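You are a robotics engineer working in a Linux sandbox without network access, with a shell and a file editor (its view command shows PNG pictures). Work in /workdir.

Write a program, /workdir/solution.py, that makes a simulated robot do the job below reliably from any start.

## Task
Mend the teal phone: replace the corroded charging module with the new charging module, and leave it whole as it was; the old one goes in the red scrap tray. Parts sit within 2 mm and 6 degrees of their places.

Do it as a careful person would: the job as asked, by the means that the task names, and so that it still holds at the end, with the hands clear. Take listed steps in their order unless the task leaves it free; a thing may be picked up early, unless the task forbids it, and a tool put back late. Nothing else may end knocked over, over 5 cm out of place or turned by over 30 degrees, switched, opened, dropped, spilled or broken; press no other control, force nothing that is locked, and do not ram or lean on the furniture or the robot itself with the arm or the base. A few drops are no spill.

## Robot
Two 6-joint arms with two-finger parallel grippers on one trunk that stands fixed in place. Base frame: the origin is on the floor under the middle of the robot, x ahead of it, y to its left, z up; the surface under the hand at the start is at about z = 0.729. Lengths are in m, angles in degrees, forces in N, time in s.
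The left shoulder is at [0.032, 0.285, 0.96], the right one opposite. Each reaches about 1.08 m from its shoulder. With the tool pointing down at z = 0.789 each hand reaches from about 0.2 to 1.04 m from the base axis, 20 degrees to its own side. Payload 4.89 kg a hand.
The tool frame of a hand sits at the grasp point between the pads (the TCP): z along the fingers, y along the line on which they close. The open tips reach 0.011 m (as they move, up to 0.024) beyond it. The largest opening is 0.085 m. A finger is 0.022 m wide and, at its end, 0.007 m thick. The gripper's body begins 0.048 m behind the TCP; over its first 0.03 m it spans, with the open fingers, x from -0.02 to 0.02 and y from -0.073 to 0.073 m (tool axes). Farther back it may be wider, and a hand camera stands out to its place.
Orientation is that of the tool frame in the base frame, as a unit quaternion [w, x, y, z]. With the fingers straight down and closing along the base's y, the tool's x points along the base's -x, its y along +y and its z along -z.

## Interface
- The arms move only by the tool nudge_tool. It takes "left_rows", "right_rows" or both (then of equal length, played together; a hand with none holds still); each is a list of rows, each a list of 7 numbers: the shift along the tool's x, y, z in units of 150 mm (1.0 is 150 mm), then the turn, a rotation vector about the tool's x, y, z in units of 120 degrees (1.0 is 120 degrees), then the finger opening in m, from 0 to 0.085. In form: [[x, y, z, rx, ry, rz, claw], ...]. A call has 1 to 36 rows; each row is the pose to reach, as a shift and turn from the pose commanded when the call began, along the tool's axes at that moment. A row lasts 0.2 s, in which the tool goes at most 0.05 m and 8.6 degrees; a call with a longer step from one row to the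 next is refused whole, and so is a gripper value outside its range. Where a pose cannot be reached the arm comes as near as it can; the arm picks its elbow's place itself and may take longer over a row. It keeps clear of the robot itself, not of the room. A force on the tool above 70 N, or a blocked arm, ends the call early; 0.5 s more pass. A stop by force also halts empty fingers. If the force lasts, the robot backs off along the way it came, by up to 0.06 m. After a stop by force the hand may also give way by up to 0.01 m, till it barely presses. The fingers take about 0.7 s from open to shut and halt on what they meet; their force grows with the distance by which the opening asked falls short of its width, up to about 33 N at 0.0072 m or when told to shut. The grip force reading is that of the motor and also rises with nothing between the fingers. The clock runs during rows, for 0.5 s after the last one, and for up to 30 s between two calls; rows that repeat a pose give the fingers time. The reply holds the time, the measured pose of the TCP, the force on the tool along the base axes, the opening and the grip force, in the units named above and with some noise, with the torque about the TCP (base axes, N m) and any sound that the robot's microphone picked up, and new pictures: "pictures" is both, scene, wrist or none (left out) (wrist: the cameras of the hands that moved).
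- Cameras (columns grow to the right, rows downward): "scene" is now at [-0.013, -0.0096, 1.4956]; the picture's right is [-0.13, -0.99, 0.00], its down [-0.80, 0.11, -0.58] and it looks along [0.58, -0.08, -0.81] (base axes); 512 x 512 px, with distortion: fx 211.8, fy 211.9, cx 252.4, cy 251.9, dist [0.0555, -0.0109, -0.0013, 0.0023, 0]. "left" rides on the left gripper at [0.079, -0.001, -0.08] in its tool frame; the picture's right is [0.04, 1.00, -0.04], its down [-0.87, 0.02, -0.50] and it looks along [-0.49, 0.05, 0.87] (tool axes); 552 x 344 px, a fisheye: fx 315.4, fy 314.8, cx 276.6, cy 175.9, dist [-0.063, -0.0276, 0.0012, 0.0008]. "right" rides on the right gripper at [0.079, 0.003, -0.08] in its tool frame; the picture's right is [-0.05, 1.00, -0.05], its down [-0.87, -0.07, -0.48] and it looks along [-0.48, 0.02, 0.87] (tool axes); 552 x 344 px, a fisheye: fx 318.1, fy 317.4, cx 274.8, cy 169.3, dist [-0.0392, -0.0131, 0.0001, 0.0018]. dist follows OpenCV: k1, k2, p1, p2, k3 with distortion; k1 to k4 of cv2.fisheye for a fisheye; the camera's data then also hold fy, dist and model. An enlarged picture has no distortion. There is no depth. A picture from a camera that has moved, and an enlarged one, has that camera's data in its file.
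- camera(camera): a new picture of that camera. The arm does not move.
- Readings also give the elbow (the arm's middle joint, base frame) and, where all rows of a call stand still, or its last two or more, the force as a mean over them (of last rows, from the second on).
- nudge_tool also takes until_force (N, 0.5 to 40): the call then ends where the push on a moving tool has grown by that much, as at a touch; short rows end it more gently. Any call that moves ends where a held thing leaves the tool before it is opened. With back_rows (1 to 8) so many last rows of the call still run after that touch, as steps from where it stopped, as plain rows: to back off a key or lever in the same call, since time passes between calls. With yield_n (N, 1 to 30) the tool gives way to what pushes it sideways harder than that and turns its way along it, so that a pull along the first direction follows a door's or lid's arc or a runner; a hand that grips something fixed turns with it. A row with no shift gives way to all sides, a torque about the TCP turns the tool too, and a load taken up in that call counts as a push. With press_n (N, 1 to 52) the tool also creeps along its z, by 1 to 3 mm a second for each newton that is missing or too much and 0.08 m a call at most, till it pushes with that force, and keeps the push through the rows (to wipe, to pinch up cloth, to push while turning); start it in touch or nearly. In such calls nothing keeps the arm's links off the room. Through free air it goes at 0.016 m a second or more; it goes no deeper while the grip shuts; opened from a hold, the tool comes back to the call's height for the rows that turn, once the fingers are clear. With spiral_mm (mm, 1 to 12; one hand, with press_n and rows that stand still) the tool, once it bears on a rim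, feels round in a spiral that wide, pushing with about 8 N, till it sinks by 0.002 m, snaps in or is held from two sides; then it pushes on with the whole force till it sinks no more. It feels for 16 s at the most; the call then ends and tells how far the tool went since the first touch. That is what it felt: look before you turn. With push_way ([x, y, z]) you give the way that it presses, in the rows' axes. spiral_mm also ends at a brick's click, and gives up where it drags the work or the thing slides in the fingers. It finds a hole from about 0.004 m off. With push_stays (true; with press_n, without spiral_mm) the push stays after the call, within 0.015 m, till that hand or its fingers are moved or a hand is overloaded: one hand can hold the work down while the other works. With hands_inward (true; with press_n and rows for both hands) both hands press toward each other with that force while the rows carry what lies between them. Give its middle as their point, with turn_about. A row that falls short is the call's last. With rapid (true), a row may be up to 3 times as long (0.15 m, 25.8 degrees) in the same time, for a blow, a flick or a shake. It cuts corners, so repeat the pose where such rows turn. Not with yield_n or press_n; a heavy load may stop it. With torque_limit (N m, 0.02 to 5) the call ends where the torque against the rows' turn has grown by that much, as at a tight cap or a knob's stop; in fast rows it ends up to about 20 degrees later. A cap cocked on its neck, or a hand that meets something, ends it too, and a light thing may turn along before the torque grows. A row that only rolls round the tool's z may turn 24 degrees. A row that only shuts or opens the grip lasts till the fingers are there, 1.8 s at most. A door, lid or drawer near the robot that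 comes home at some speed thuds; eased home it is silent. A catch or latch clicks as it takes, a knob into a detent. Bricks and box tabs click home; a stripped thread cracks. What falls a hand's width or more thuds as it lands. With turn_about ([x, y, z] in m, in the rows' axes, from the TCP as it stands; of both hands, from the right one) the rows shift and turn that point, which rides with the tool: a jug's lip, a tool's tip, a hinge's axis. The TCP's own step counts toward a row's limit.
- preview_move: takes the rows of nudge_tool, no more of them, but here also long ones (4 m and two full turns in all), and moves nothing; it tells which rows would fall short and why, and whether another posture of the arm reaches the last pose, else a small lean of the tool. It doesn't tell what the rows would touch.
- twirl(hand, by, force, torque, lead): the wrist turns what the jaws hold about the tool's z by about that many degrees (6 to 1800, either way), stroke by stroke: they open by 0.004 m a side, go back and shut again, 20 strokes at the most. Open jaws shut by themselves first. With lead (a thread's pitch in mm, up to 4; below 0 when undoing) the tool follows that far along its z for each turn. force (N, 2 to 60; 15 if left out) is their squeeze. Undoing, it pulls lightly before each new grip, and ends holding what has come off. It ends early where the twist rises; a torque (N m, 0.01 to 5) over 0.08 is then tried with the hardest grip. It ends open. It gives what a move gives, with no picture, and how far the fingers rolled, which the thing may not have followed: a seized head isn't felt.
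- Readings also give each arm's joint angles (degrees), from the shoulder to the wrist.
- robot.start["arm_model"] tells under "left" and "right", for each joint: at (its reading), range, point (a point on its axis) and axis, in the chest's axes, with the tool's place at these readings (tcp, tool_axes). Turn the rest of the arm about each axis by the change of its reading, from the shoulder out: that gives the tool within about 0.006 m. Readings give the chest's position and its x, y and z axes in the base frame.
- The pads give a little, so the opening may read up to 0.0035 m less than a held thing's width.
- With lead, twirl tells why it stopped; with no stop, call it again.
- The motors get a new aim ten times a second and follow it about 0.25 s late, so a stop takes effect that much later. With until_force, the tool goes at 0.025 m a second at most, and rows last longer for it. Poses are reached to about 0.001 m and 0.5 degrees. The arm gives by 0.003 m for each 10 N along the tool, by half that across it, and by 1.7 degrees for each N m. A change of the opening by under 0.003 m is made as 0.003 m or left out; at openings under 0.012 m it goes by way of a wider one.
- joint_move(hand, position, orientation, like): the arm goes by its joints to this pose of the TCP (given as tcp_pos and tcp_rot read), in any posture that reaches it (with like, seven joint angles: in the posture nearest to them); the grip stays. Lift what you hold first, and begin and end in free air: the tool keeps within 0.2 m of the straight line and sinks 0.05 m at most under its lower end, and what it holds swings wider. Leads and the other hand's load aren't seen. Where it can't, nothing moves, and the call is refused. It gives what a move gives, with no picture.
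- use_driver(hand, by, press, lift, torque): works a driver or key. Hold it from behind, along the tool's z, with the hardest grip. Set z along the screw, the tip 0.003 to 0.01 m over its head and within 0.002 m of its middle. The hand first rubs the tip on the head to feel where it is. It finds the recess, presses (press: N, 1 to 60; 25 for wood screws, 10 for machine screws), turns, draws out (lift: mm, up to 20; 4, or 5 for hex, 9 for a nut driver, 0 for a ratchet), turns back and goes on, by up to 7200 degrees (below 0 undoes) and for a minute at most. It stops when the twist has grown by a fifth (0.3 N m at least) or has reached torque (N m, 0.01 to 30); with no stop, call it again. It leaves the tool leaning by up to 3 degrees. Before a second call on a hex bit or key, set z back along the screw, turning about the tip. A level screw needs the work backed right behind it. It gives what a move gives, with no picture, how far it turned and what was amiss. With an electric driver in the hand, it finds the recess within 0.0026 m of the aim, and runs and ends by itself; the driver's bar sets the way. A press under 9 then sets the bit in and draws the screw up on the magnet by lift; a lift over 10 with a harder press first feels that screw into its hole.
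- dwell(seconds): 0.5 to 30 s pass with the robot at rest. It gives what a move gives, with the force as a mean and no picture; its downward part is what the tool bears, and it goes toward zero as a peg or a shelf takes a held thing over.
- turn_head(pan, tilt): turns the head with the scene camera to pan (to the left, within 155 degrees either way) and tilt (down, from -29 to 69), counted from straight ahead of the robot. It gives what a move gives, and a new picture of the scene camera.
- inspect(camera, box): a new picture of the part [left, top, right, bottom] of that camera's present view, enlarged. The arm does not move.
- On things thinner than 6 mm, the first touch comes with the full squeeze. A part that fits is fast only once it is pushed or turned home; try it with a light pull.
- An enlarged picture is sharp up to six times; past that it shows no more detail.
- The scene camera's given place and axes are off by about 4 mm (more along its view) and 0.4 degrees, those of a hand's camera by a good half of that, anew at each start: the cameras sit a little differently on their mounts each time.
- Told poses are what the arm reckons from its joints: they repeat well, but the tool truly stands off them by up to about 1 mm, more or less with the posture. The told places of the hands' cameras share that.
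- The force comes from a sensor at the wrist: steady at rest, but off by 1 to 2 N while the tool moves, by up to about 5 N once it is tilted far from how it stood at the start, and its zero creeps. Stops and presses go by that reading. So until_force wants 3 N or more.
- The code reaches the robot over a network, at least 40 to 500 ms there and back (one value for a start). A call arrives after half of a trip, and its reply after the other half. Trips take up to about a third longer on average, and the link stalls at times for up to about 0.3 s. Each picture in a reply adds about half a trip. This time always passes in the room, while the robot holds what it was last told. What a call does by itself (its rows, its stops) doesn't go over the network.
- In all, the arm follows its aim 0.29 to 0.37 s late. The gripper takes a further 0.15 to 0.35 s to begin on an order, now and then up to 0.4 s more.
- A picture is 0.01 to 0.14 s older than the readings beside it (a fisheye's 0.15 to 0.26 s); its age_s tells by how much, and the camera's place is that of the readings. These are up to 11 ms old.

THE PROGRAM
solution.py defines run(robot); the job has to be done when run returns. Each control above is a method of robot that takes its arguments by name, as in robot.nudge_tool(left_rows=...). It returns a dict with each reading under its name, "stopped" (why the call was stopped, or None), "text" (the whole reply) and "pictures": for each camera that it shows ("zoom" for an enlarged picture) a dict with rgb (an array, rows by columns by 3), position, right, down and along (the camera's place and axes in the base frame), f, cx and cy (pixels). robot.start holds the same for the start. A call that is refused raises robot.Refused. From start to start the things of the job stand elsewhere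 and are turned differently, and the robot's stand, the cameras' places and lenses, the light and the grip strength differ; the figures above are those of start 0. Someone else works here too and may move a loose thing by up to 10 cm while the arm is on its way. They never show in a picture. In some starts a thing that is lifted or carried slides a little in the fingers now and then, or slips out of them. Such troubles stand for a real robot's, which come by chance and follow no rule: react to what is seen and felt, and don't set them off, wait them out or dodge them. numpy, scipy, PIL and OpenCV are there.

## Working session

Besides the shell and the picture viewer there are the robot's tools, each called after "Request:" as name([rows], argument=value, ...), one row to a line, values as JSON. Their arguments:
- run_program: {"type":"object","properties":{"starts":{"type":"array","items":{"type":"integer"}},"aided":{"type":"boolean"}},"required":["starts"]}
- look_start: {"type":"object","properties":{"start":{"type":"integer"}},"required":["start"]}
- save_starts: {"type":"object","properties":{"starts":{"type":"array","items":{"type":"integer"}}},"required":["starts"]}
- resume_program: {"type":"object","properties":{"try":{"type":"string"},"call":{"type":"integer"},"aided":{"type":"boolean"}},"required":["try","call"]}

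Start 0 reads:
time: 0.0
left_tcp_pos: [0.5292, 0.1845, 1.0487]
left_tcp_rot: [0.0, 0.0, 1.0, 0.0]
left_wrist_force: [0.0, 0.0, 0.0]
left_ft_torque: [0.0, 0.0, 0.0]
left_gripper_width: 0.0851
left_grasp_force: 0.0
left_joint angles: [11.8, 3.6, 0.0, 100.2, 103.8, 90.0, 11.9]
left_elbow: [0.085, 0.408, 1.384]
right_tcp_pos: [0.6464, -0.229, 1.0676]
right_tcp_rot: [0.0, 0.0, 1.0, 0.0]
right_wrist_force: [0.0, 0.0, 0.0]
right_ft_torque: [0.0, 0.0, 0.0]
right_gripper_width: 0.0851
right_grasp_force: 0.1
right_joint angles: [5.5, 15.6, 0.0, 83.1, 98.7, 90.0, 5.5]
right_elbow: [0.173, -0.402, 1.369]
chest position: [-0.0, 0.0001, 0.9599]
chest axes: [[1.0, -0.0001, 0.0], [0.0001, 1.0, 0.0], [0.0, 0.0, 1.0]]
head pan, tilt: [-7.5, 54.2]
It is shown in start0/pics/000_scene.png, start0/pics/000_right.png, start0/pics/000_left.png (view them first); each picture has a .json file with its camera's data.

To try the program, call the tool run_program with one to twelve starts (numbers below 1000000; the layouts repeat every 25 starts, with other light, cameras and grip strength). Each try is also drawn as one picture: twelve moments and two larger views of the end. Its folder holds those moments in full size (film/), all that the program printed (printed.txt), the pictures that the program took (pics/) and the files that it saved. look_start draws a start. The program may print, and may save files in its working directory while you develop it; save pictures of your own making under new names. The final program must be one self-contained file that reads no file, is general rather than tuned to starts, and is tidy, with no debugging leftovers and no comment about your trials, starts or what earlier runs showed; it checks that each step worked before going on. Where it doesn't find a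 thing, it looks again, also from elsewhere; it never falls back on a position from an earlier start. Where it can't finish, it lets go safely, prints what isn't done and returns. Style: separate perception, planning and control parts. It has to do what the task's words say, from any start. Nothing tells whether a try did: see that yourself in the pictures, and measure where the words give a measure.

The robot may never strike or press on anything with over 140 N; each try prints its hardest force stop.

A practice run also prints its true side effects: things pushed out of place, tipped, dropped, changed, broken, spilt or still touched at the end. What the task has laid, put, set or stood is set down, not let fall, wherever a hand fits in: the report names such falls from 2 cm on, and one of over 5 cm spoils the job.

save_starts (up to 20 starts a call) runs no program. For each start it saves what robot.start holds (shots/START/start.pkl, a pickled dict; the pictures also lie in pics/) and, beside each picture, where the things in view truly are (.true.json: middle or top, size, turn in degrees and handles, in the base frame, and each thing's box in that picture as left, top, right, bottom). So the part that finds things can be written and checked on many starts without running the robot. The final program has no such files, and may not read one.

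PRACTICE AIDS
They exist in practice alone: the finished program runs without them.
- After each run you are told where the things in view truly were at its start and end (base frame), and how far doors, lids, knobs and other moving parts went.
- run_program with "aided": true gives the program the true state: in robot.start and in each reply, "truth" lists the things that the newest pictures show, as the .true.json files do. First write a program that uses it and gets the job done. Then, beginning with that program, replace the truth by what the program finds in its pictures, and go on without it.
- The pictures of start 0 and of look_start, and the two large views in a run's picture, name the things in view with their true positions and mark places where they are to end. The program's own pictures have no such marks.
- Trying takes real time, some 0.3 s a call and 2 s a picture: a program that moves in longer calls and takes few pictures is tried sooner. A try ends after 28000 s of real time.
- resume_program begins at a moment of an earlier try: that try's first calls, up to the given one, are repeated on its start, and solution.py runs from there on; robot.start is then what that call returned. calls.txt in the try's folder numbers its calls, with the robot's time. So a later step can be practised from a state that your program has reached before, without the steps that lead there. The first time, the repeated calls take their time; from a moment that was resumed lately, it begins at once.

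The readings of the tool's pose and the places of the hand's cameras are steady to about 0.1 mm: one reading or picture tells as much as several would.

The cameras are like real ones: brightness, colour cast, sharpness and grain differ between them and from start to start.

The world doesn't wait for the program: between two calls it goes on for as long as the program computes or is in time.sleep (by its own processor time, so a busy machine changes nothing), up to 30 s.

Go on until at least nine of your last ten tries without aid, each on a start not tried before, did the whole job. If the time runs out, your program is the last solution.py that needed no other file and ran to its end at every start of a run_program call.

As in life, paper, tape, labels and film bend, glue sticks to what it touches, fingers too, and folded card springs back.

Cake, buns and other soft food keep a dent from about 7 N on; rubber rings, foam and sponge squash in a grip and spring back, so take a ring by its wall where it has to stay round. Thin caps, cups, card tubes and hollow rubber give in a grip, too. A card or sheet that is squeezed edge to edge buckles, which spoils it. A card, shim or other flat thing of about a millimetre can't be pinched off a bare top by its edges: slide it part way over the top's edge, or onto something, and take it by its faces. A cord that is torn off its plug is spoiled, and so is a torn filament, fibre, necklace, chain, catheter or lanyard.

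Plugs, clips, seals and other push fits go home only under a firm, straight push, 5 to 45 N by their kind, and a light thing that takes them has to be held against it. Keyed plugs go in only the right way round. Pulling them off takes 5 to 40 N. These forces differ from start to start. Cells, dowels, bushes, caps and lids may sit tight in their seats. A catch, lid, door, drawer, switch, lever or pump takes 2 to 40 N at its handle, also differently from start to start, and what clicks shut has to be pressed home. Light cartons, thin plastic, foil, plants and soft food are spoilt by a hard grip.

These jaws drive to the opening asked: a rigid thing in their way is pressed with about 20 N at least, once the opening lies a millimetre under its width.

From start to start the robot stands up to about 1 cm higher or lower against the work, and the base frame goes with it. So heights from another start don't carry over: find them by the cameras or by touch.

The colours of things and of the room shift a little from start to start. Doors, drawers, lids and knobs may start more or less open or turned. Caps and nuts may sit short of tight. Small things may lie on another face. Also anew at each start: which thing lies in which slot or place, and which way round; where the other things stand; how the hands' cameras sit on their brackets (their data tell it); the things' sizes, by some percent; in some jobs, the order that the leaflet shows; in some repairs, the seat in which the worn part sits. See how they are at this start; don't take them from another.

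```bash
cd /workdir; ls -laR . | head -50; cat start0/pics/*.json; nproc; free -g; python3 -c "import cv2, scipy, numpy; print(cv2.__version__, scipy.__version__, numpy.__version__)"
```

```text
.:
total 16
drwxr-xr-x  4 agent agent 4096 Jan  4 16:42 .
drwxr-xr-x 22 root  root  4096 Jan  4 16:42 ..
drwxr-xr-x  2 agent agent 4096 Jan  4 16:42 pics
drwxr-xr-x  3 agent agent 4096 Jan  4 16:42 start0

./pics:
total 8
drwxr-xr-x 2 agent agent 4096 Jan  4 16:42 .
drwxr-xr-x 4 agent agent 4096 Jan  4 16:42 ..

./start0:
total 12
drwxr-xr-x 3 agent agent 4096 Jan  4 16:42 .
drwxr-xr-x 4 agent agent 4096 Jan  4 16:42 ..
drwxr-xr-x 2 agent agent 4096 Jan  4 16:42 pics

./start0/pics:
total 924
drwxr-xr-x 2 agent agent   4096 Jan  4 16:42 .
drwxr-xr-x 3 agent agent   4096 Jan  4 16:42 ..
-rw-r--r-- 1 agent agent    274 Jan  1  1970 000_left.json
-rw-r--r-- 1 agent agent 299489 Jan  1  1970 000_left.png
-rw-r--r-- 1 agent agent    273 Jan  1  1970 000_right.json
-rw-r--r-- 1 agent agent 273158 Jan  1  1970 000_right.png
-rw-r--r-- 1 agent agent    278 Jan  1  1970 000_scene.json
-rw-r--r-- 1 agent agent 344448 Jan  1  1970 000_scene.png
{"position": [0.4501, 0.1834, 1.1284], "right": [-0.0419, 0.9984, 0.0372], "down": [0.8674, 0.0179, 0.4972], "along": [0.4958, 0.0531, -0.8668], "f": 315.4, "cx": 276.6, "cy": 175.9, "fy": 314.8, "dist": [-0.063, -0.0276, 0.0012, 0.0008], "model": "fisheye", "age_s": 0.193}{"position": [0.5685, -0.2257, 1.1481], "right": [0.051, 0.9972, 0.0545], "down": [0.8724, -0.071, 0.4836], "along": [0.486, 0.0229, -0.8736], "f": 318.1, "cx": 274.8, "cy": 169.3, "fy": 317.4, "dist": [-0.0392, -0.0131, 0.0001, 0.0018], "model": "fisheye", "age_s": 0.194}{"position": [-0.013, -0.0096, 1.4956], "right": [-0.1307, -0.9914, 0.0], "down": [-0.8043, 0.106, -0.5847], "along":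 [0.5797, -0.0764, -0.8112], "f": 211.8, "cx": 252.4, "cy": 251.9, "fy": 211.9, "dist": [0.0555, -0.0109, -0.0013, 0.0023, 0], "model": "radial", "age_s": 0.046}2
               total        used        free      shared  buff/cache   available
Mem:               3           0           3           0           0           3
Swap:              0           0           0
4.12.0 1.16.1 2.3.5
```

View /workdir/start0/pics/000_scene.png

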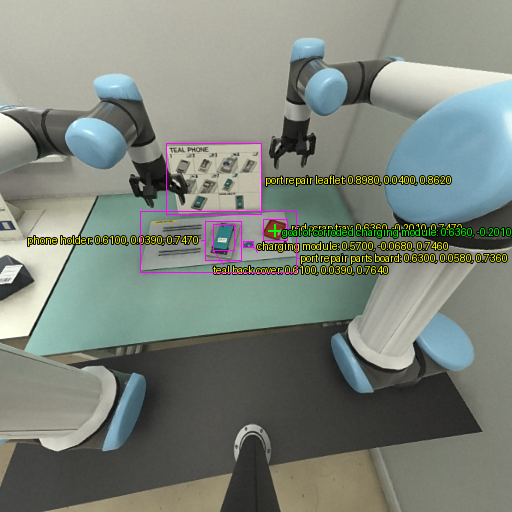

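View /workdir/start0/pics/000_right.png

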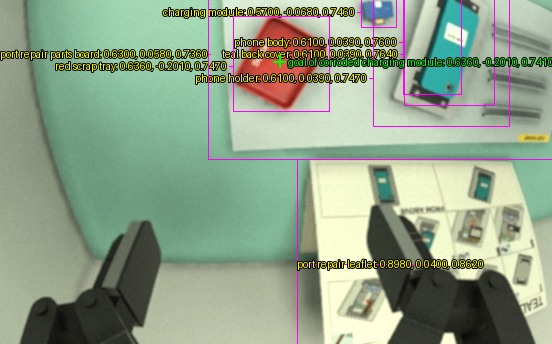

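View /workdir/start0/pics/000_left.png

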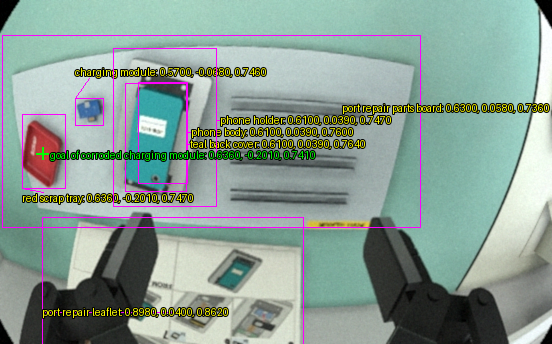

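Request:
save_starts(starts=[0,1,2,3,4,5,6,7,8,9])

```text
shots/0: start.pkl, pics/000_scene.true.json, pics/000_right.true.json, pics/000_left.true.json
shots/1: start.pkl, pics/000_scene.true.json, pics/000_right.true.json, pics/000_left.true.json
shots/2: start.pkl, pics/000_scene.true.json, pics/000_right.true.json, pics/000_left.true.json
shots/3: start.pkl, pics/000_scene.true.json, pics/000_right.true.json, pics/000_left.true.json
shots/4: start.pkl, pics/000_scene.true.json, pics/000_right.true.json, pics/000_left.true.json
shots/5: start.pkl, pics/000_scene.true.json, pics/000_right.true.json, pics/000_left.true.json
shots/6: start.pkl, pics/000_scene.true.json, pics/000_right.true.json, pics/000_left.true.json
shots/7: start.pkl, pics/000_scene.true.json, pics/000_right.true.json, pics/000_left.true.json
shots/8: start.pkl, pics/000_scene.true.json, pics/000_right.true.json, pics/000_left.true.json
shots/9: start.pkl, pics/000_scene.true.json, pics/000_right.true.json, pics/000_left.true.json
```

```bash
cd /workdir; cat > solution.py <<'EOF'
def run(robot):
    print(robot.start["text"])
    print({k:v for k,v in robot.start.items() if k not in ("pictures","text")})
    for box in ([165,140,265,215],[165,140,215,180],[215,140,265,180],[165,175,215,215],[215,175,265,215],[200,215,250,265],[140,200,300,280]):
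        r = robot.inspect(camera="scene", box=box)
        print(r["text"])
        print({k:(v if k!='rgb' else v.shape) for k,v in r["pictures"]["zoom"].items()})
EOF
```

```text
(no output)
```

Request:
run_program(starts=[0], aided=true)

```text
start 0: the program ran to its end; ended at 1 s after 7 calls; force stops 0; side effects: none; picture: runs/002_start0/film.png
truly, at the start (base frame, m): phone body middle [0.61, 0.039, 0.76], turned -108.0 degrees; charging module middle [0.57, -0.068, 0.746], turned -83.0 degrees; teal back cover middle [0.61, 0.039, 0.764], turned -108.0 degrees; scrap top [0.636, -0.201, 0.741], turned 148.0 degrees; red scrap tray middle [0.636, -0.201, 0.747], turned 148.0 degrees; phone holder middle [0.61, 0.039, 0.747], turned -108.0 degrees; port repair parts board middle [0.63, 0.058, 0.736], turned -91.0 degrees; port repair leaflet middle [0.898, 0.04, 0.862], turned -94.0 degrees
truly, at the end (base frame, m): phone body middle [0.61, 0.039, 0.76], turned -108.0 degrees; charging module middle [0.57, -0.068, 0.746], turned -83.0 degrees; teal back cover middle [0.61, 0.039, 0.764], turned -108.0 degrees; scrap top [0.636, -0.201, 0.741], turned 148.0 degrees; red scrap tray middle [0.636, -0.201, 0.747], turned 148.0 degrees; phone holder middle [0.61, 0.039, 0.747], turned -108.0 degrees; port repair parts board middle [0.63, 0.058, 0.736], turned -91.0 degrees; port repair leaflet middle [0.898, 0.04, 0.862], turned -94.0 degrees
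is': [[0.0, 0.0, 1.0], [-0.0959, 0.9954, 0.0], [0.0, 0.0, 0.0], [-0.0959, 0.9954, 0.0], [0.0959, -0.9954, 0.0], [-0.9954, -0.0959, -0.0002], [0.0002, 0.0003, -1.0]], 'slides': [False, False, False, False, False, False, False], 'tcp': [0.6464, -0.2288, 0.1077], 'tool_axes': [[-1.0, -0.0001, -0.0002], [-0.0001, 1.0, 0.0003], [0.0002, 0.0003, -1.0]]}}}
5.16 times; it has an f, cx and cy of its own
{'position': array([-0.013 , -0.0096,  1.4956]), 'right': array([-0.1306, -0.9914,  0.    ]), 'down': array([-0.8043,  0.106 , -0.5847]), 'along': array([ 0.5797, -0.0764, -0.8112]), 'f': 1093.0, 'cx': 447.3, 'cy': 633.9, 'age_s': 0.049, 'rgb': (512, 512, 3)}
10.35 times; it has an f, cx and cy of its own
{'position': array([-0.013 , -0.0096,  1.4956]), 'right': array([-0.1306, -0.9914,  0.    ]), 'down': array([-0.8043,  0.1059, -0.5847]), 'along': array([ 0.5797, -0.0764, -0.8113]), 'f': 2193.0, 'cx': 894.3, 'cy': 1191.7, 'age_s': 0.026, 'rgb': (512, 512, 3)}
10.32 times; it has an f, cx and cy of its own
{'position': array([-0.013 , -0.0096,  1.4956]), 'right': array([-0.1306, -0.9914,  0.    ]), 'down': array([-0.8043,  0.106 , -0.5847]), 'along': array([ 0.5797, -0.0764, -0.8112]), 'f': 2186.1, 'cx': 383.5, 'cy': 1192.1, 'age_s': 0.026, 'rgb': (512, 512, 3)}
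10.34 times; it has an f, cx and cy of its own
{'position': array([-0.013 , -0.0096,  1.4956]), 'right': array([-0.1306, -0.9914,  0.    ]), 'down': array([-0.8043,  0.106 , -0.5847]), 'along': array([ 0.5797, -0.0764, -0.8113]), 'f': 2189.5, 'cx': 896.1, 'cy': 837.8, 'age_s': 0.026, 'rgb': (512, 512, 3)}
10.27 times; it has an f, cx and cy of its own
{'position': array([-0.013 , -0.0096,  1.4956]), 'right': array([-0.1306, -0.9914,  0.    ]), 'down': array([-0.8043,  0.106 , -0.5847]), 'along': array([ 0.5797, -0.0764, -0.8113]), 'f': 2175.8, 'cx': 383.3, 'cy': 836.2, 'age_s': 0.035, 'rgb': (512, 512, 3)}
10.26 times; it has an f, cx and cy of its own
{'position': array([-0.013 , -0.0096,  1.4956]), 'right': array([-0.1306, -0.9914,  0.    ]), 'down': array([-0.8043,  0.106 , -0.5847]), 'along': array([ 0.5797, -0.0764, -0.8112]), 'f': 2172.4, 'cx': 536.6, 'cy': 377.5, 'age_s': 0.035, 'rgb': (512, 512, 3)}
3.23 times; it has an f, cx and cy of its own
{'position': array([-0.013 , -0.0096,  1.4956]), 'right': array([-0.1306, -0.9914,  0.    ]), 'down': array([-0.8043,  0.106 , -0.5847]), 'along': array([ 0.5797, -0.0764, -0.8113]), 'f': 684.0, 'cx': 358.9, 'cy': 294.0, 'age_s': 0.045, 'rgb': (512, 512, 3)}
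```

```bash
cd /workdir; ls -R runs | head -50; head -c 7000 runs/002_start0/printed.txt; cat shots/0/pics/000_scene.true.json
```

```text
runs:
002_start0

runs/002_start0:
calls.txt
film
film.png
pics
printed.txt
solution.py

runs/002_start0/film:
00_0s.png
01_0s.png
02_0s.png
03_0s.png
04_0s.png
05_0s.png
06_1s.png
07_1s.png
08_1s.png
09_1s.png
10_1s.png
11_1s.png

runs/002_start0/pics:
000_left.json
000_left.png
000_right.json
000_right.png
000_scene.json
000_scene.png
001_zoom.json
001_zoom.png
002_zoom.json
002_zoom.png
003_zoom.json
003_zoom.png
004_zoom.json
004_zoom.png
005_zoom.json
005_zoom.png
006_zoom.json
006_zoom.png
007_zoom.json
007_zoom.png
time: 0.0
left_tcp_pos: [0.5292, 0.1845, 1.0487]
left_tcp_rot: [0.0, 0.0, 1.0, 0.0]
left_wrist_force: [0.0, 0.0, 0.0]
left_ft_torque: [0.0, 0.0, 0.0]
left_gripper_width: 0.0851
left_grasp_force: 0.0
left_joint angles: [11.8, 3.6, 0.0, 100.2, 103.8, 90.0, 11.9]
left_elbow: [0.085, 0.408, 1.384]
right_tcp_pos: [0.6464, -0.229, 1.0676]
right_tcp_rot: [0.0, 0.0, 1.0, 0.0]
right_wrist_force: [0.0, 0.0, 0.0]
right_ft_torque: [0.0, 0.0, 0.0]
right_gripper_width: 0.0851
right_grasp_force: 0.1
right_joint angles: [5.5, 15.6, 0.0, 83.1, 98.7, 90.0, 5.5]
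right_elbow: [0.173, -0.402, 1.369]
chest position: [-0.0, 0.0001, 0.9599]
chest axes: [[1.0, -0.0001, 0.0], [0.0001, 1.0, 0.0], [0.0, 0.0, 1.0]]
head pan, tilt: [-7.5, 54.2]
{'stopped': None, 'time': 0.0, 'left_tcp_pos': [0.5292, 0.1845, 1.0487], 'left_tcp_rot': [0.0, 0.0, 1.0, 0.0], 'left_wrist_force': [0.0, 0.0, 0.0], 'left_ft_torque': [0.0, 0.0, 0.0], 'left_gripper_width': 0.0851, 'left_grasp_force': 0.0, 'left_joint angles': [11.8, 3.6, 0.0, 100.2, 103.8, 90.0, 11.9], 'left_elbow': [0.085, 0.408, 1.384], 'right_tcp_pos': [0.6464, -0.229, 1.0676], 'right_tcp_rot': [0.0, 0.0, 1.0, 0.0], 'right_wrist_force': [0.0, 0.0, 0.0], 'right_ft_torque': [0.0, 0.0, 0.0], 'right_gripper_width': 0.0851, 'right_grasp_force': 0.1, 'right_joint angles': [5.5, 15.6, 0.0, 83.1, 98.7, 90.0, 5.5], 'right_elbow': [0.173, -0.402, 1.369], 'chest position': [-0.0, 0.0001, 0.9599], 'chest axes': [[1.0, -0.0001, 0.0], [0.0001, 1.0, 0.0], [0.0, 0.0, 1.0]], 'head pan, tilt': [-7.5, 54.2], 'truth': [{'name': 'phone body', 'centre': [0.61, 0.039, 0.76], 'size': [0.063, 0.138, 0.014], 'yaw': -108.0, 'tilt': 0, 'foot_top_z': [0.753, 0.767]}, {'name': 'charging module', 'centre': [0.57, -0.068, 0.746], 'size': [0.042, 0.032, 0.004], 'yaw': -83.0, 'tilt': 0, 'foot_top_z': [0.744, 0.749]}, {'name': 'teal back cover', 'centre': [0.61, 0.039, 0.764], 'size': [0.063, 0.138, 0.012], 'yaw': -108.0, 'tilt': 0, 'foot_top_z': [0.758, 0.77]}, {'name': 'scrap', 'top': [0.636, -0.201, 0.741], 'size': [0.097, 0.079], 'yaw': 148.0}, {'name': 'red scrap tray', 'centre': [0.636, -0.201, 0.747], 'size': [0.103, 0.085, 0.02], 'yaw': 148.0, 'tilt': 0, 'foot_top_z': [0.736, 0.757]}, {'name': 'phone holder', 'centre': [0.61, 0.039, 0.747], 'size': [0.115, 0.201, 0.02], 'yaw': -108.0, 'tilt': 0, 'foot_top_z': [0.736, 0.757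]}, {'name': 'port repair parts board', 'centre': [0.63, 0.058, 0.736], 'size': [0.658, 0.281, 0.015], 'yaw': -91.0, 'tilt': 0, 'foot_top_z': [0.729, 0.744]}, {'name': 'port repair leaflet', 'centre': [0.898, 0.04, 0.862], 'size': [0.42, 0.193, 0.265], 'yaw': -94.0, 'tilt': 0, 'foot_top_z': [0.729, 0.994]}], 'arm_model': {'left': {'at': [11.83, 3.61, 0.0, 100.18, 103.78, 89.98, 11.86], 'range': [[-170.0, 170.0], [-95.0, 112.0], [0.0, 0.0], [2.0, 164.0], [-66.0, 273.0], [-170.0, 170.0], [-175.0, 175.0]], 'point': [[0.06, 0.42, 0.0], [0.0317, 0.2849, 0.0], [0.0317, 0.2849, 0.0], [0.0847, 0.4077, 0.4242], [0.4574, 0.3296, 0.3307], [0.4313, 0.2053, 0.3307], [0.5292, 0.1848, 0.2307]], 'axis': [[0.0, 0.0, -1.0], [0.205, 0.9788, 0.0], [0.0, 0.0, 0.0], [0.205, 0.9788, 0.0], [-0.205, -0.9788, 0.0], [0.9788, -0.205, -0.0002], [0.0002, 0.0003, 1.0]], 'slides': [False, False, False, False, False, False, False], 'tcp': [0.5291, 0.1847, 0.0887], 'tool_axes': [[-1.0, -0.0006, 0.0002], [-0.0006, 1.0, -0.0003], [-0.0002, -0.0003, -1.0]]}, 'right': {'at': [5.5, 15.64, 0.0, 83.1, 98.75, 89.98, 5.5], 'range': [[-170.0, 170.0], [-95.0, 112.0], [0.0, 0.0], [2.0, 164.0], [-66.0, 273.0], [-170.0, 170.0], [-175.0, 175.0]], 'point': [[0.06, -0.42, 0.0], [0.0468, -0.2826, 0.0], [0.0468, -0.2826, 0.0], [0.1734, -0.402, 0.4093], [0.559, -0.3649, 0.3497], [0.5469, -0.2385, 0.3497], [0.6464, -0.2288, 0.2498]], 'axis': [[0.0, 0.0, 1.0], [-0.0959, 0.9954, 0.0], [0.0, 0.0, 0.0], [-0.0959, 0.9954, 0.0], [0.0959, -0.9954, 0.0], [-0.9954, -0.0959, -0.0002], [0.0002, 0.0003, -1.0]], 'slides': [False, False, False, False, False, False, False], 'tcp': [0.6464, -0.2288, 0.1077], 'tool_axes': [[-1.0, -0.0001, -0.0002], [-0.0001, 1.0, 0.0003], [0.0002, 0.0003, -1.0]]}}}
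5.16 times; it has an f, cx and cy of its own
{'position': array([-0.013 , -0.0096,  1.4956]), 'right': array([-0.1306, -0.9914,  0.    ]), 'down': array([-0.8043,  0.106 , -0.5847]), 'along': array([ 0.5797, -0.0764, -0.8112]), 'f': 1093.0, 'cx': 447.3, 'cy': 633.9, 'age_s': 0.049, 'rgb': (512, 512, 3)}
10.35 times; it has an f, cx and cy of its own
{'position': array([-0.013 , -0.0096,  1.4956]), 'right': array([-0.1306, -0.9914,  0.    ]), 'down': array([-0.8043,  0.1059, -0.5847]), 'along': array([ 0.5797, -0.0764, -0.8113]), 'f': 2193.0, 'cx': 894.3, 'cy': 1191.7, 'age_s': 0.026, 'rgb': (512, 512, 3)}
10.32 times; it has an f, cx and cy of its own
{'position': array([-0.013 , -0.0096,  1.4956]), 'right': array([-0.1306, -0.9914,  0.    ]), 'down': array([-0.8043,  0.106 , -0.5847]), 'along': array([ 0.5797, -0.0764, -0.8112]), 'f': 2186.1, 'cx': 383.5, 'cy': 1192.1, 'age_s': 0.026, 'rgb': (512, 512, 3)}
10.34 times; it has an f, cx and cy of its own
{'position': array([-0.013 , -0.0096,  1.4956]), 'right': array([-0.1306, -0.9914,  0.    ]), 'down': array([-0.8043,  0.106 , -0.5847]), 'along': array([ 0.5797, -0.0764, -0.8113]), 'f': 2189.5, 'cx': 896.1, 'cy': 837.8, 'age_s': 0.026, 'rgb': (512, 512, 3)}
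10.27 times; it has an f, cx and cy of its own
{'position': array([-0.013 , -0.0096,  1.4956]), 'right': array([-0.1306, -0.9914,  0.    ]), 'down': array([-0.8043,  0.106 , -0.5847]), 'along': array([ 0.5797, -0.0764, -0.8113]), 'f': 2175.8, 'cx': 383.3, 'cy': 836.2, 'age_s': 0.035, 'rgb': (512, 512, 3)}
10.26 times; it has an f, cx and cy of its own
{'position': array([-0.013 , -0.0096,  1.4956]), 'right': array([-0.1306, -0.9914,  0.    ]), 'down': array([-0.8043,  0.106 , -0.5847]), 'along': array([ 0.5797, -0.0764, -0.8112]), 'f': 2172.4, 'cx': 536.6, 'cy': 377.5, 'age_s': 0.035, 'rgb': (512, 512, 3)}
3.23 times; it has an f, cx and cy of its own
{'position': array([-0.013 , -0.0096,  1.4956]), 'right': array([-0.1306, -0.9914,  0.    ]), 'down': array([-0.8043,  0.106 , -0.5847]), 'along': array([ 0.5797, -0.0764, -0.8113]), 'f': 684.0, 'cx': 358.9, 'cy': 294.0, 'age_s': 0.045, 'rgb': (512, 512, 3)}
{"time_s": 0.0, "things": [{"name": "phone body", "centre": [0.61, 0.039, 0.76], "size": [0.063, 0.138, 0.014], "yaw": -108.0, "tilt": 0, "foot_top_z": [0.753, 0.767]}, {"name": "charging module", "centre": [0.57, -0.068, 0.746], "size": [0.042, 0.032, 0.004], "yaw": -83.0, "tilt": 0, "foot_top_z": [0.744, 0.749], "box": [243, 241, 253, 247]}, {"name": "teal back cover", "centre": [0.61, 0.039, 0.764], "size": [0.063, 0.138, 0.012], "yaw": -108.0, "tilt": 0, "foot_top_z": [0.758, 0.77], "box": [213, 224, 234, 250]}, {"name": "scrap", "top": [0.636, -0.201, 0.741], "size": [0.097, 0.079], "yaw": 148.0}, {"name": "red scrap tray", "centre": [0.636, -0.201, 0.747], "size": [0.103, 0.085, 0.02], "yaw": 148.0, "tilt": 0, "foot_top_z": [0.736, 0.757], "box": [263, 219, 287, 240]}, {"name": "phone holder", "centre": [0.61, 0.039, 0.747], "size": [0.115, 0.201, 0.02], "yaw": -108.0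, "tilt": 0, "foot_top_z": [0.736, 0.757], "box": [205, 221, 241, 260]}, {"name": "port repair parts board", "centre": [0.63, 0.058, 0.736], "size": [0.658, 0.281, 0.015], "yaw": -91.0, "tilt": 0, "foot_top_z": [0.729, 0.744], "box": [140, 211, 296, 272]}, {"name": "port repair leaflet", "centre": [0.898, 0.04, 0.862], "size": [0.42, 0.193, 0.265], "yaw": -94.0, "tilt": 0, "foot_top_z": [0.729, 0.994], "box": [166, 143, 261, 214]}]}
```

View /workdir/runs/002_start0/pics/001_zoom.png

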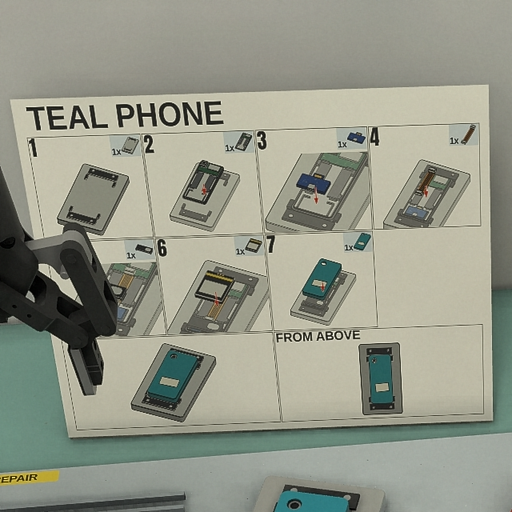

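View /workdir/runs/002_start0/pics/007_zoom.png

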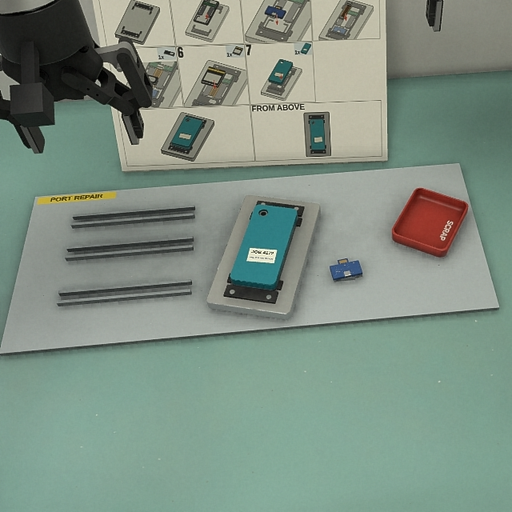

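View /workdir/runs/002_start0/pics/006_zoom.png

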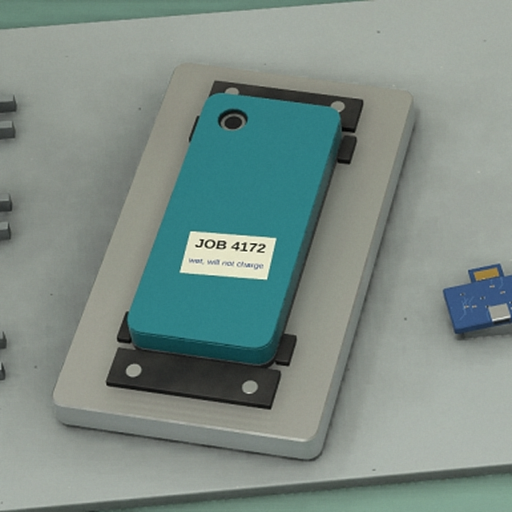

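View /workdir/runs/002_start0/film.png

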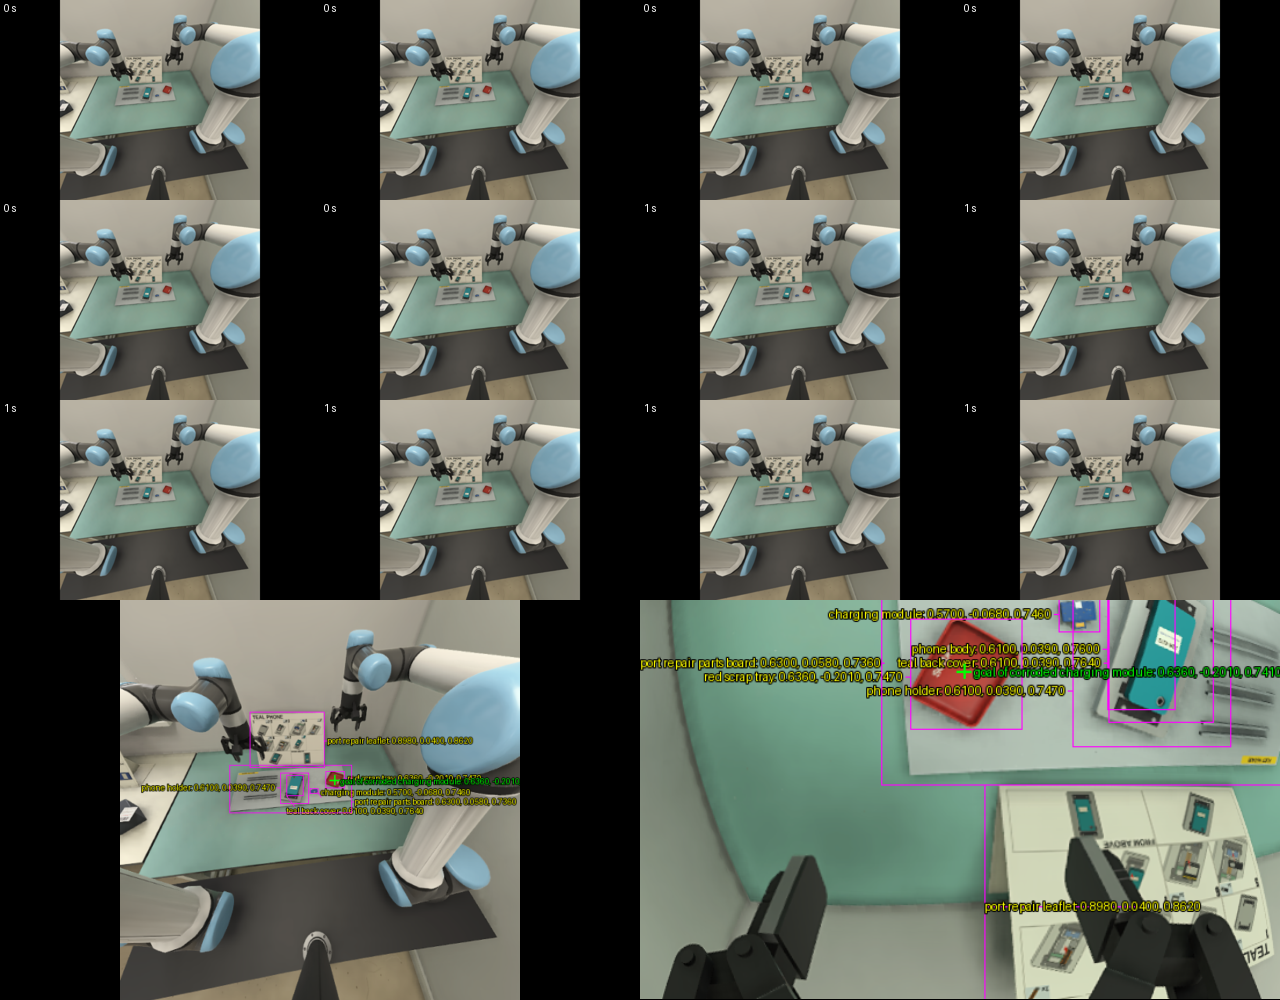

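```bash
cd /workdir; mkdir -p tmp; cat > mont.py <<'EOF'
import sys, numpy as np
from PIL import Image, ImageDraw
def mont(files, out, cols=2, scale=1.0):
    ims=[Image.open(f).convert('RGB') for f in files]
    if scale!=1: ims=[i.resize((int(i.width*scale),int(i.height*scale)),Image.LANCZOS) for i in ims]
    w=max(i.width for i in ims); h=max(i.height for i in ims)
    rows=(len(ims)+cols-1)//cols
    M=Image.new('RGB',(w*cols,h*rows))
    for k,(i,f) in enumerate(zip(ims,files)):
        d=ImageDraw.Draw(i); d.text((3,3),'/'.join(f.split('/')[-3:]),fill=(255,255,0),stroke_width=1,stroke_fill=(0,0,0))
        M.paste(i,((k%cols)*w,(k//cols)*h))
    M.save(out)
if __name__=='__main__':
    mont(sys.argv[4:],sys.argv[1],int(sys.argv[2]),float(sys.argv[3]))
EOF
python3 mont.py tmp/a.png 2 1.3 runs/002_start0/pics/00[2345]_zoom.png; python3 mont.py tmp/b.png 3 1 shots/[1-9]/pics/000_scene.png
python3 - <<'EOF'
import json
for s in range(10):
    t=json.load(open(f'/workdir/shots/{s}/pics/000_scene.true.json'))
    print(s)
    for x in t['things']: print('   ',x['name'],x.get('centre',x.get('top')),x['size'],x['yaw'],x.get('foot_top_z'))
EOF
```

```text
0
    phone body [0.61, 0.039, 0.76] [0.063, 0.138, 0.014] -108.0 [0.753, 0.767]
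    charging module [0.57, -0.068, 0.746] [0.042, 0.032, 0.004] -83.0 [0.744, 0.749]
    teal back cover [0.61, 0.039, 0.764] [0.063, 0.138, 0.012] -108.0 [0.758, 0.77]
    scrap [0.636, -0.201, 0.741] [0.097, 0.079] 148.0 None
    red scrap tray [0.636, -0.201, 0.747] [0.103, 0.085, 0.02] 148.0 [0.736, 0.757]
    phone holder [0.61, 0.039, 0.747] [0.115, 0.201, 0.02] -108.0 [0.736, 0.757]
    port repair parts board [0.63, 0.058, 0.736] [0.658, 0.281, 0.015] -91.0 [0.729, 0.744]
    port repair leaflet [0.898, 0.04, 0.862] [0.42, 0.193, 0.265] -94.0 [0.729, 0.994]
1
    phone body [0.671, -0.045, 0.765] [0.062, 0.135, 0.014] -90.0 [0.758, 0.772]
    charging module [0.6, -0.148, 0.752] [0.041, 0.032, 0.004] -95.0 [0.75, 0.754]
    teal back cover [0.671, -0.045, 0.769] [0.062, 0.135, 0.012] -90.0 [0.763, 0.775]
    scrap [0.671, -0.291, 0.746] [0.089, 0.08] 170.0 None
    red scrap tray [0.671, -0.291, 0.752] [0.095, 0.086, 0.021] 170.0 [0.742, 0.763]
    port repair parts board [0.673, -0.022, 0.742] [0.684, 0.283, 0.015] -95.0 [0.734, 0.75]
    phone holder [0.671, -0.045, 0.752] [0.113, 0.197, 0.02] -90.0 [0.742, 0.762]
2
    phone body [0.656, 0.053, 0.755] [0.063, 0.138, 0.014] -78.0 [0.748, 0.762]
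    charging module [0.6, -0.086, 0.741] [0.042, 0.032, 0.004] -86.0 [0.738, 0.743]
    teal back cover [0.656, 0.053, 0.758] [0.063, 0.138, 0.012] -78.0 [0.752, 0.764]
    scrap [0.7, -0.172, 0.735] [0.099, 0.072] 151.0 None
    phone holder [0.656, 0.053, 0.741] [0.115, 0.2, 0.02] -78.0 [0.731, 0.751]
    port repair parts board [0.652, 0.052, 0.731] [0.693, 0.285, 0.015] -86.0 [0.723, 0.738]
    red scrap tray [0.7, -0.172, 0.741] [0.105, 0.078, 0.02] 151.0 [0.731, 0.751]
    port repair leaflet [0.919, 0.07, 0.856] [0.42, 0.193, 0.265] -83.0 [0.723, 0.989]
3
    phone body [0.69, 0.018, 0.768] [0.059, 0.13, 0.013] -81.0 [0.762, 0.775]
    charging module [0.639, -0.098, 0.756] [0.039, 0.03, 0.004] -115.0 [0.754, 0.758]
    teal back cover [0.69, 0.018, 0.772] [0.059, 0.13, 0.011] -81.0 [0.766, 0.777]
    scrap [0.7, -0.202, 0.75] [0.089, 0.068] -52.0 None
    red scrap tray [0.7, -0.202, 0.756] [0.095, 0.074, 0.02] -52.0 [0.746, 0.766]
    phone holder [0.69, 0.018, 0.755] [0.108, 0.188, 0.019] -81.0 [0.746, 0.765]
    port repair parts board [0.695, 0.033, 0.746] [0.653, 0.278, 0.015] -87.0 [0.738, 0.754]
4
    phone body [0.61, 0.043, 0.766] [0.061, 0.134, 0.013] -72.0 [0.759, 0.773]
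    charging module [0.564, -0.101, 0.753] [0.04, 0.031, 0.004] -92.0 [0.751, 0.755]
    teal back cover [0.61, 0.043, 0.769] [0.061, 0.134, 0.012] -72.0 [0.764, 0.775]
    scrap [0.632, -0.192, 0.747] [0.088, 0.072] -91.0 None
    phone holder [0.61, 0.043, 0.753] [0.111, 0.194, 0.02] -72.0 [0.743, 0.763]
    port repair parts board [0.629, 0.031, 0.743] [0.7, 0.278, 0.015] -92.0 [0.736, 0.751]
    red scrap tray [0.632, -0.192, 0.753] [0.094, 0.078, 0.019] -91.0 [0.743, 0.762]
    port repair leaflet [0.902, 0.029, 0.868] [0.42, 0.193, 0.265] -91.0 [0.736, 1.001]
5
    phone body [0.729, -0.086, 0.751] [0.06, 0.131, 0.013] -75.0 [0.744, 0.757]
    charging module [0.664, -0.222, 0.738] [0.04, 0.031, 0.004] 105.0 [0.736, 0.74]
    teal back cover [0.729, -0.086, 0.754] [0.06, 0.131, 0.011] -75.0 [0.748, 0.76]
    scrap [0.751, -0.34, 0.732] [0.093, 0.078] -171.0 None
    phone holder [0.729, -0.086, 0.738] [0.109, 0.19, 0.019] -75.0 [0.728, 0.748]
    port repair parts board [0.738, -0.101, 0.728] [0.667, 0.288, 0.015] -94.0 [0.721, 0.736]
    red scrap tray [0.751, -0.34, 0.738] [0.099, 0.085, 0.019] -171.0 [0.728, 0.747]
6
    phone body [0.631, 0.03, 0.758] [0.064, 0.141, 0.014] -75.0 [0.751, 0.765]
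    charging module [0.607, -0.09, 0.743] [0.043, 0.033, 0.005] -102.0 [0.741, 0.746]
    teal back cover [0.631, 0.03, 0.761] [0.064, 0.141, 0.012] -75.0 [0.755, 0.767]
    scrap [0.697, -0.16, 0.737] [0.098, 0.075] 32.0 None
    phone holder [0.631, 0.03, 0.744] [0.117, 0.205, 0.021] -75.0 [0.733, 0.754]
    port repair parts board [0.657, 0.043, 0.733] [0.654, 0.277, 0.015] -86.0 [0.726, 0.741]
    red scrap tray [0.697, -0.16, 0.743] [0.104, 0.082, 0.019] 32.0 [0.733, 0.752]
    port repair leaflet [0.923, 0.037, 0.858] [0.42, 0.193, 0.265] -87.0 [0.726, 0.991]
7
    phone body [0.644, -0.036, 0.755] [0.062, 0.136, 0.014] -102.0 [0.748, 0.762]
    charging module [0.589, -0.144, 0.741] [0.041, 0.032, 0.004] -93.0 [0.739, 0.744]
    teal back cover [0.644, -0.036, 0.758] [0.062, 0.136, 0.012] -102.0 [0.752, 0.764]
    scrap [0.641, -0.247, 0.735] [0.1, 0.076] 4.0 None
    red scrap tray [0.641, -0.247, 0.741] [0.106, 0.082, 0.019] 4.0 [0.732, 0.75]
    phone holder [0.644, -0.036, 0.742] [0.113, 0.198, 0.02] -102.0 [0.732, 0.752]
    port repair parts board [0.658, -0.02, 0.732] [0.656, 0.29, 0.015] -93.0 [0.724, 0.739]
8
    phone body [0.675, -0.054, 0.754] [0.061, 0.135, 0.013] -76.0 [0.747, 0.761]
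    charging module [0.599, -0.167, 0.741] [0.041, 0.032, 0.004] -89.0 [0.739, 0.743]
    teal back cover [0.675, -0.054, 0.758] [0.061, 0.135, 0.012] -76.0 [0.752, 0.763]
    scrap [0.688, -0.27, 0.735] [0.089, 0.071] 99.0 None
    red scrap tray [0.688, -0.27, 0.741] [0.095, 0.077, 0.02] 99.0 [0.731, 0.751]
    phone holder [0.675, -0.054, 0.741] [0.112, 0.196, 0.02] -76.0 [0.731, 0.751]
    port repair parts board [0.671, -0.04, 0.731] [0.654, 0.286, 0.016] -93.0 [0.723, 0.739]
    port repair leaflet [0.94, -0.049, 0.856] [0.42, 0.193, 0.265] -95.0 [0.723, 0.989]
9
    phone body [0.64, 0.074, 0.757] [0.061, 0.134, 0.013] -92.0 [0.75, 0.763]
    charging module [0.621, -0.042, 0.743] [0.041, 0.031, 0.004] -75.0 [0.741, 0.745]
    teal back cover [0.64, 0.074, 0.76] [0.061, 0.134, 0.012] -92.0 [0.754, 0.766]
    scrap [0.721, -0.122, 0.737] [0.091, 0.078] -103.0 None
    red scrap tray [0.721, -0.122, 0.743] [0.096, 0.084, 0.019] -103.0 [0.733, 0.753]
    phone holder [0.64, 0.074, 0.743] [0.112, 0.195, 0.02] -92.0 [0.733, 0.753]
    port repair parts board [0.666, 0.088, 0.733] [0.668, 0.292, 0.015] -83.0 [0.726, 0.741]
```

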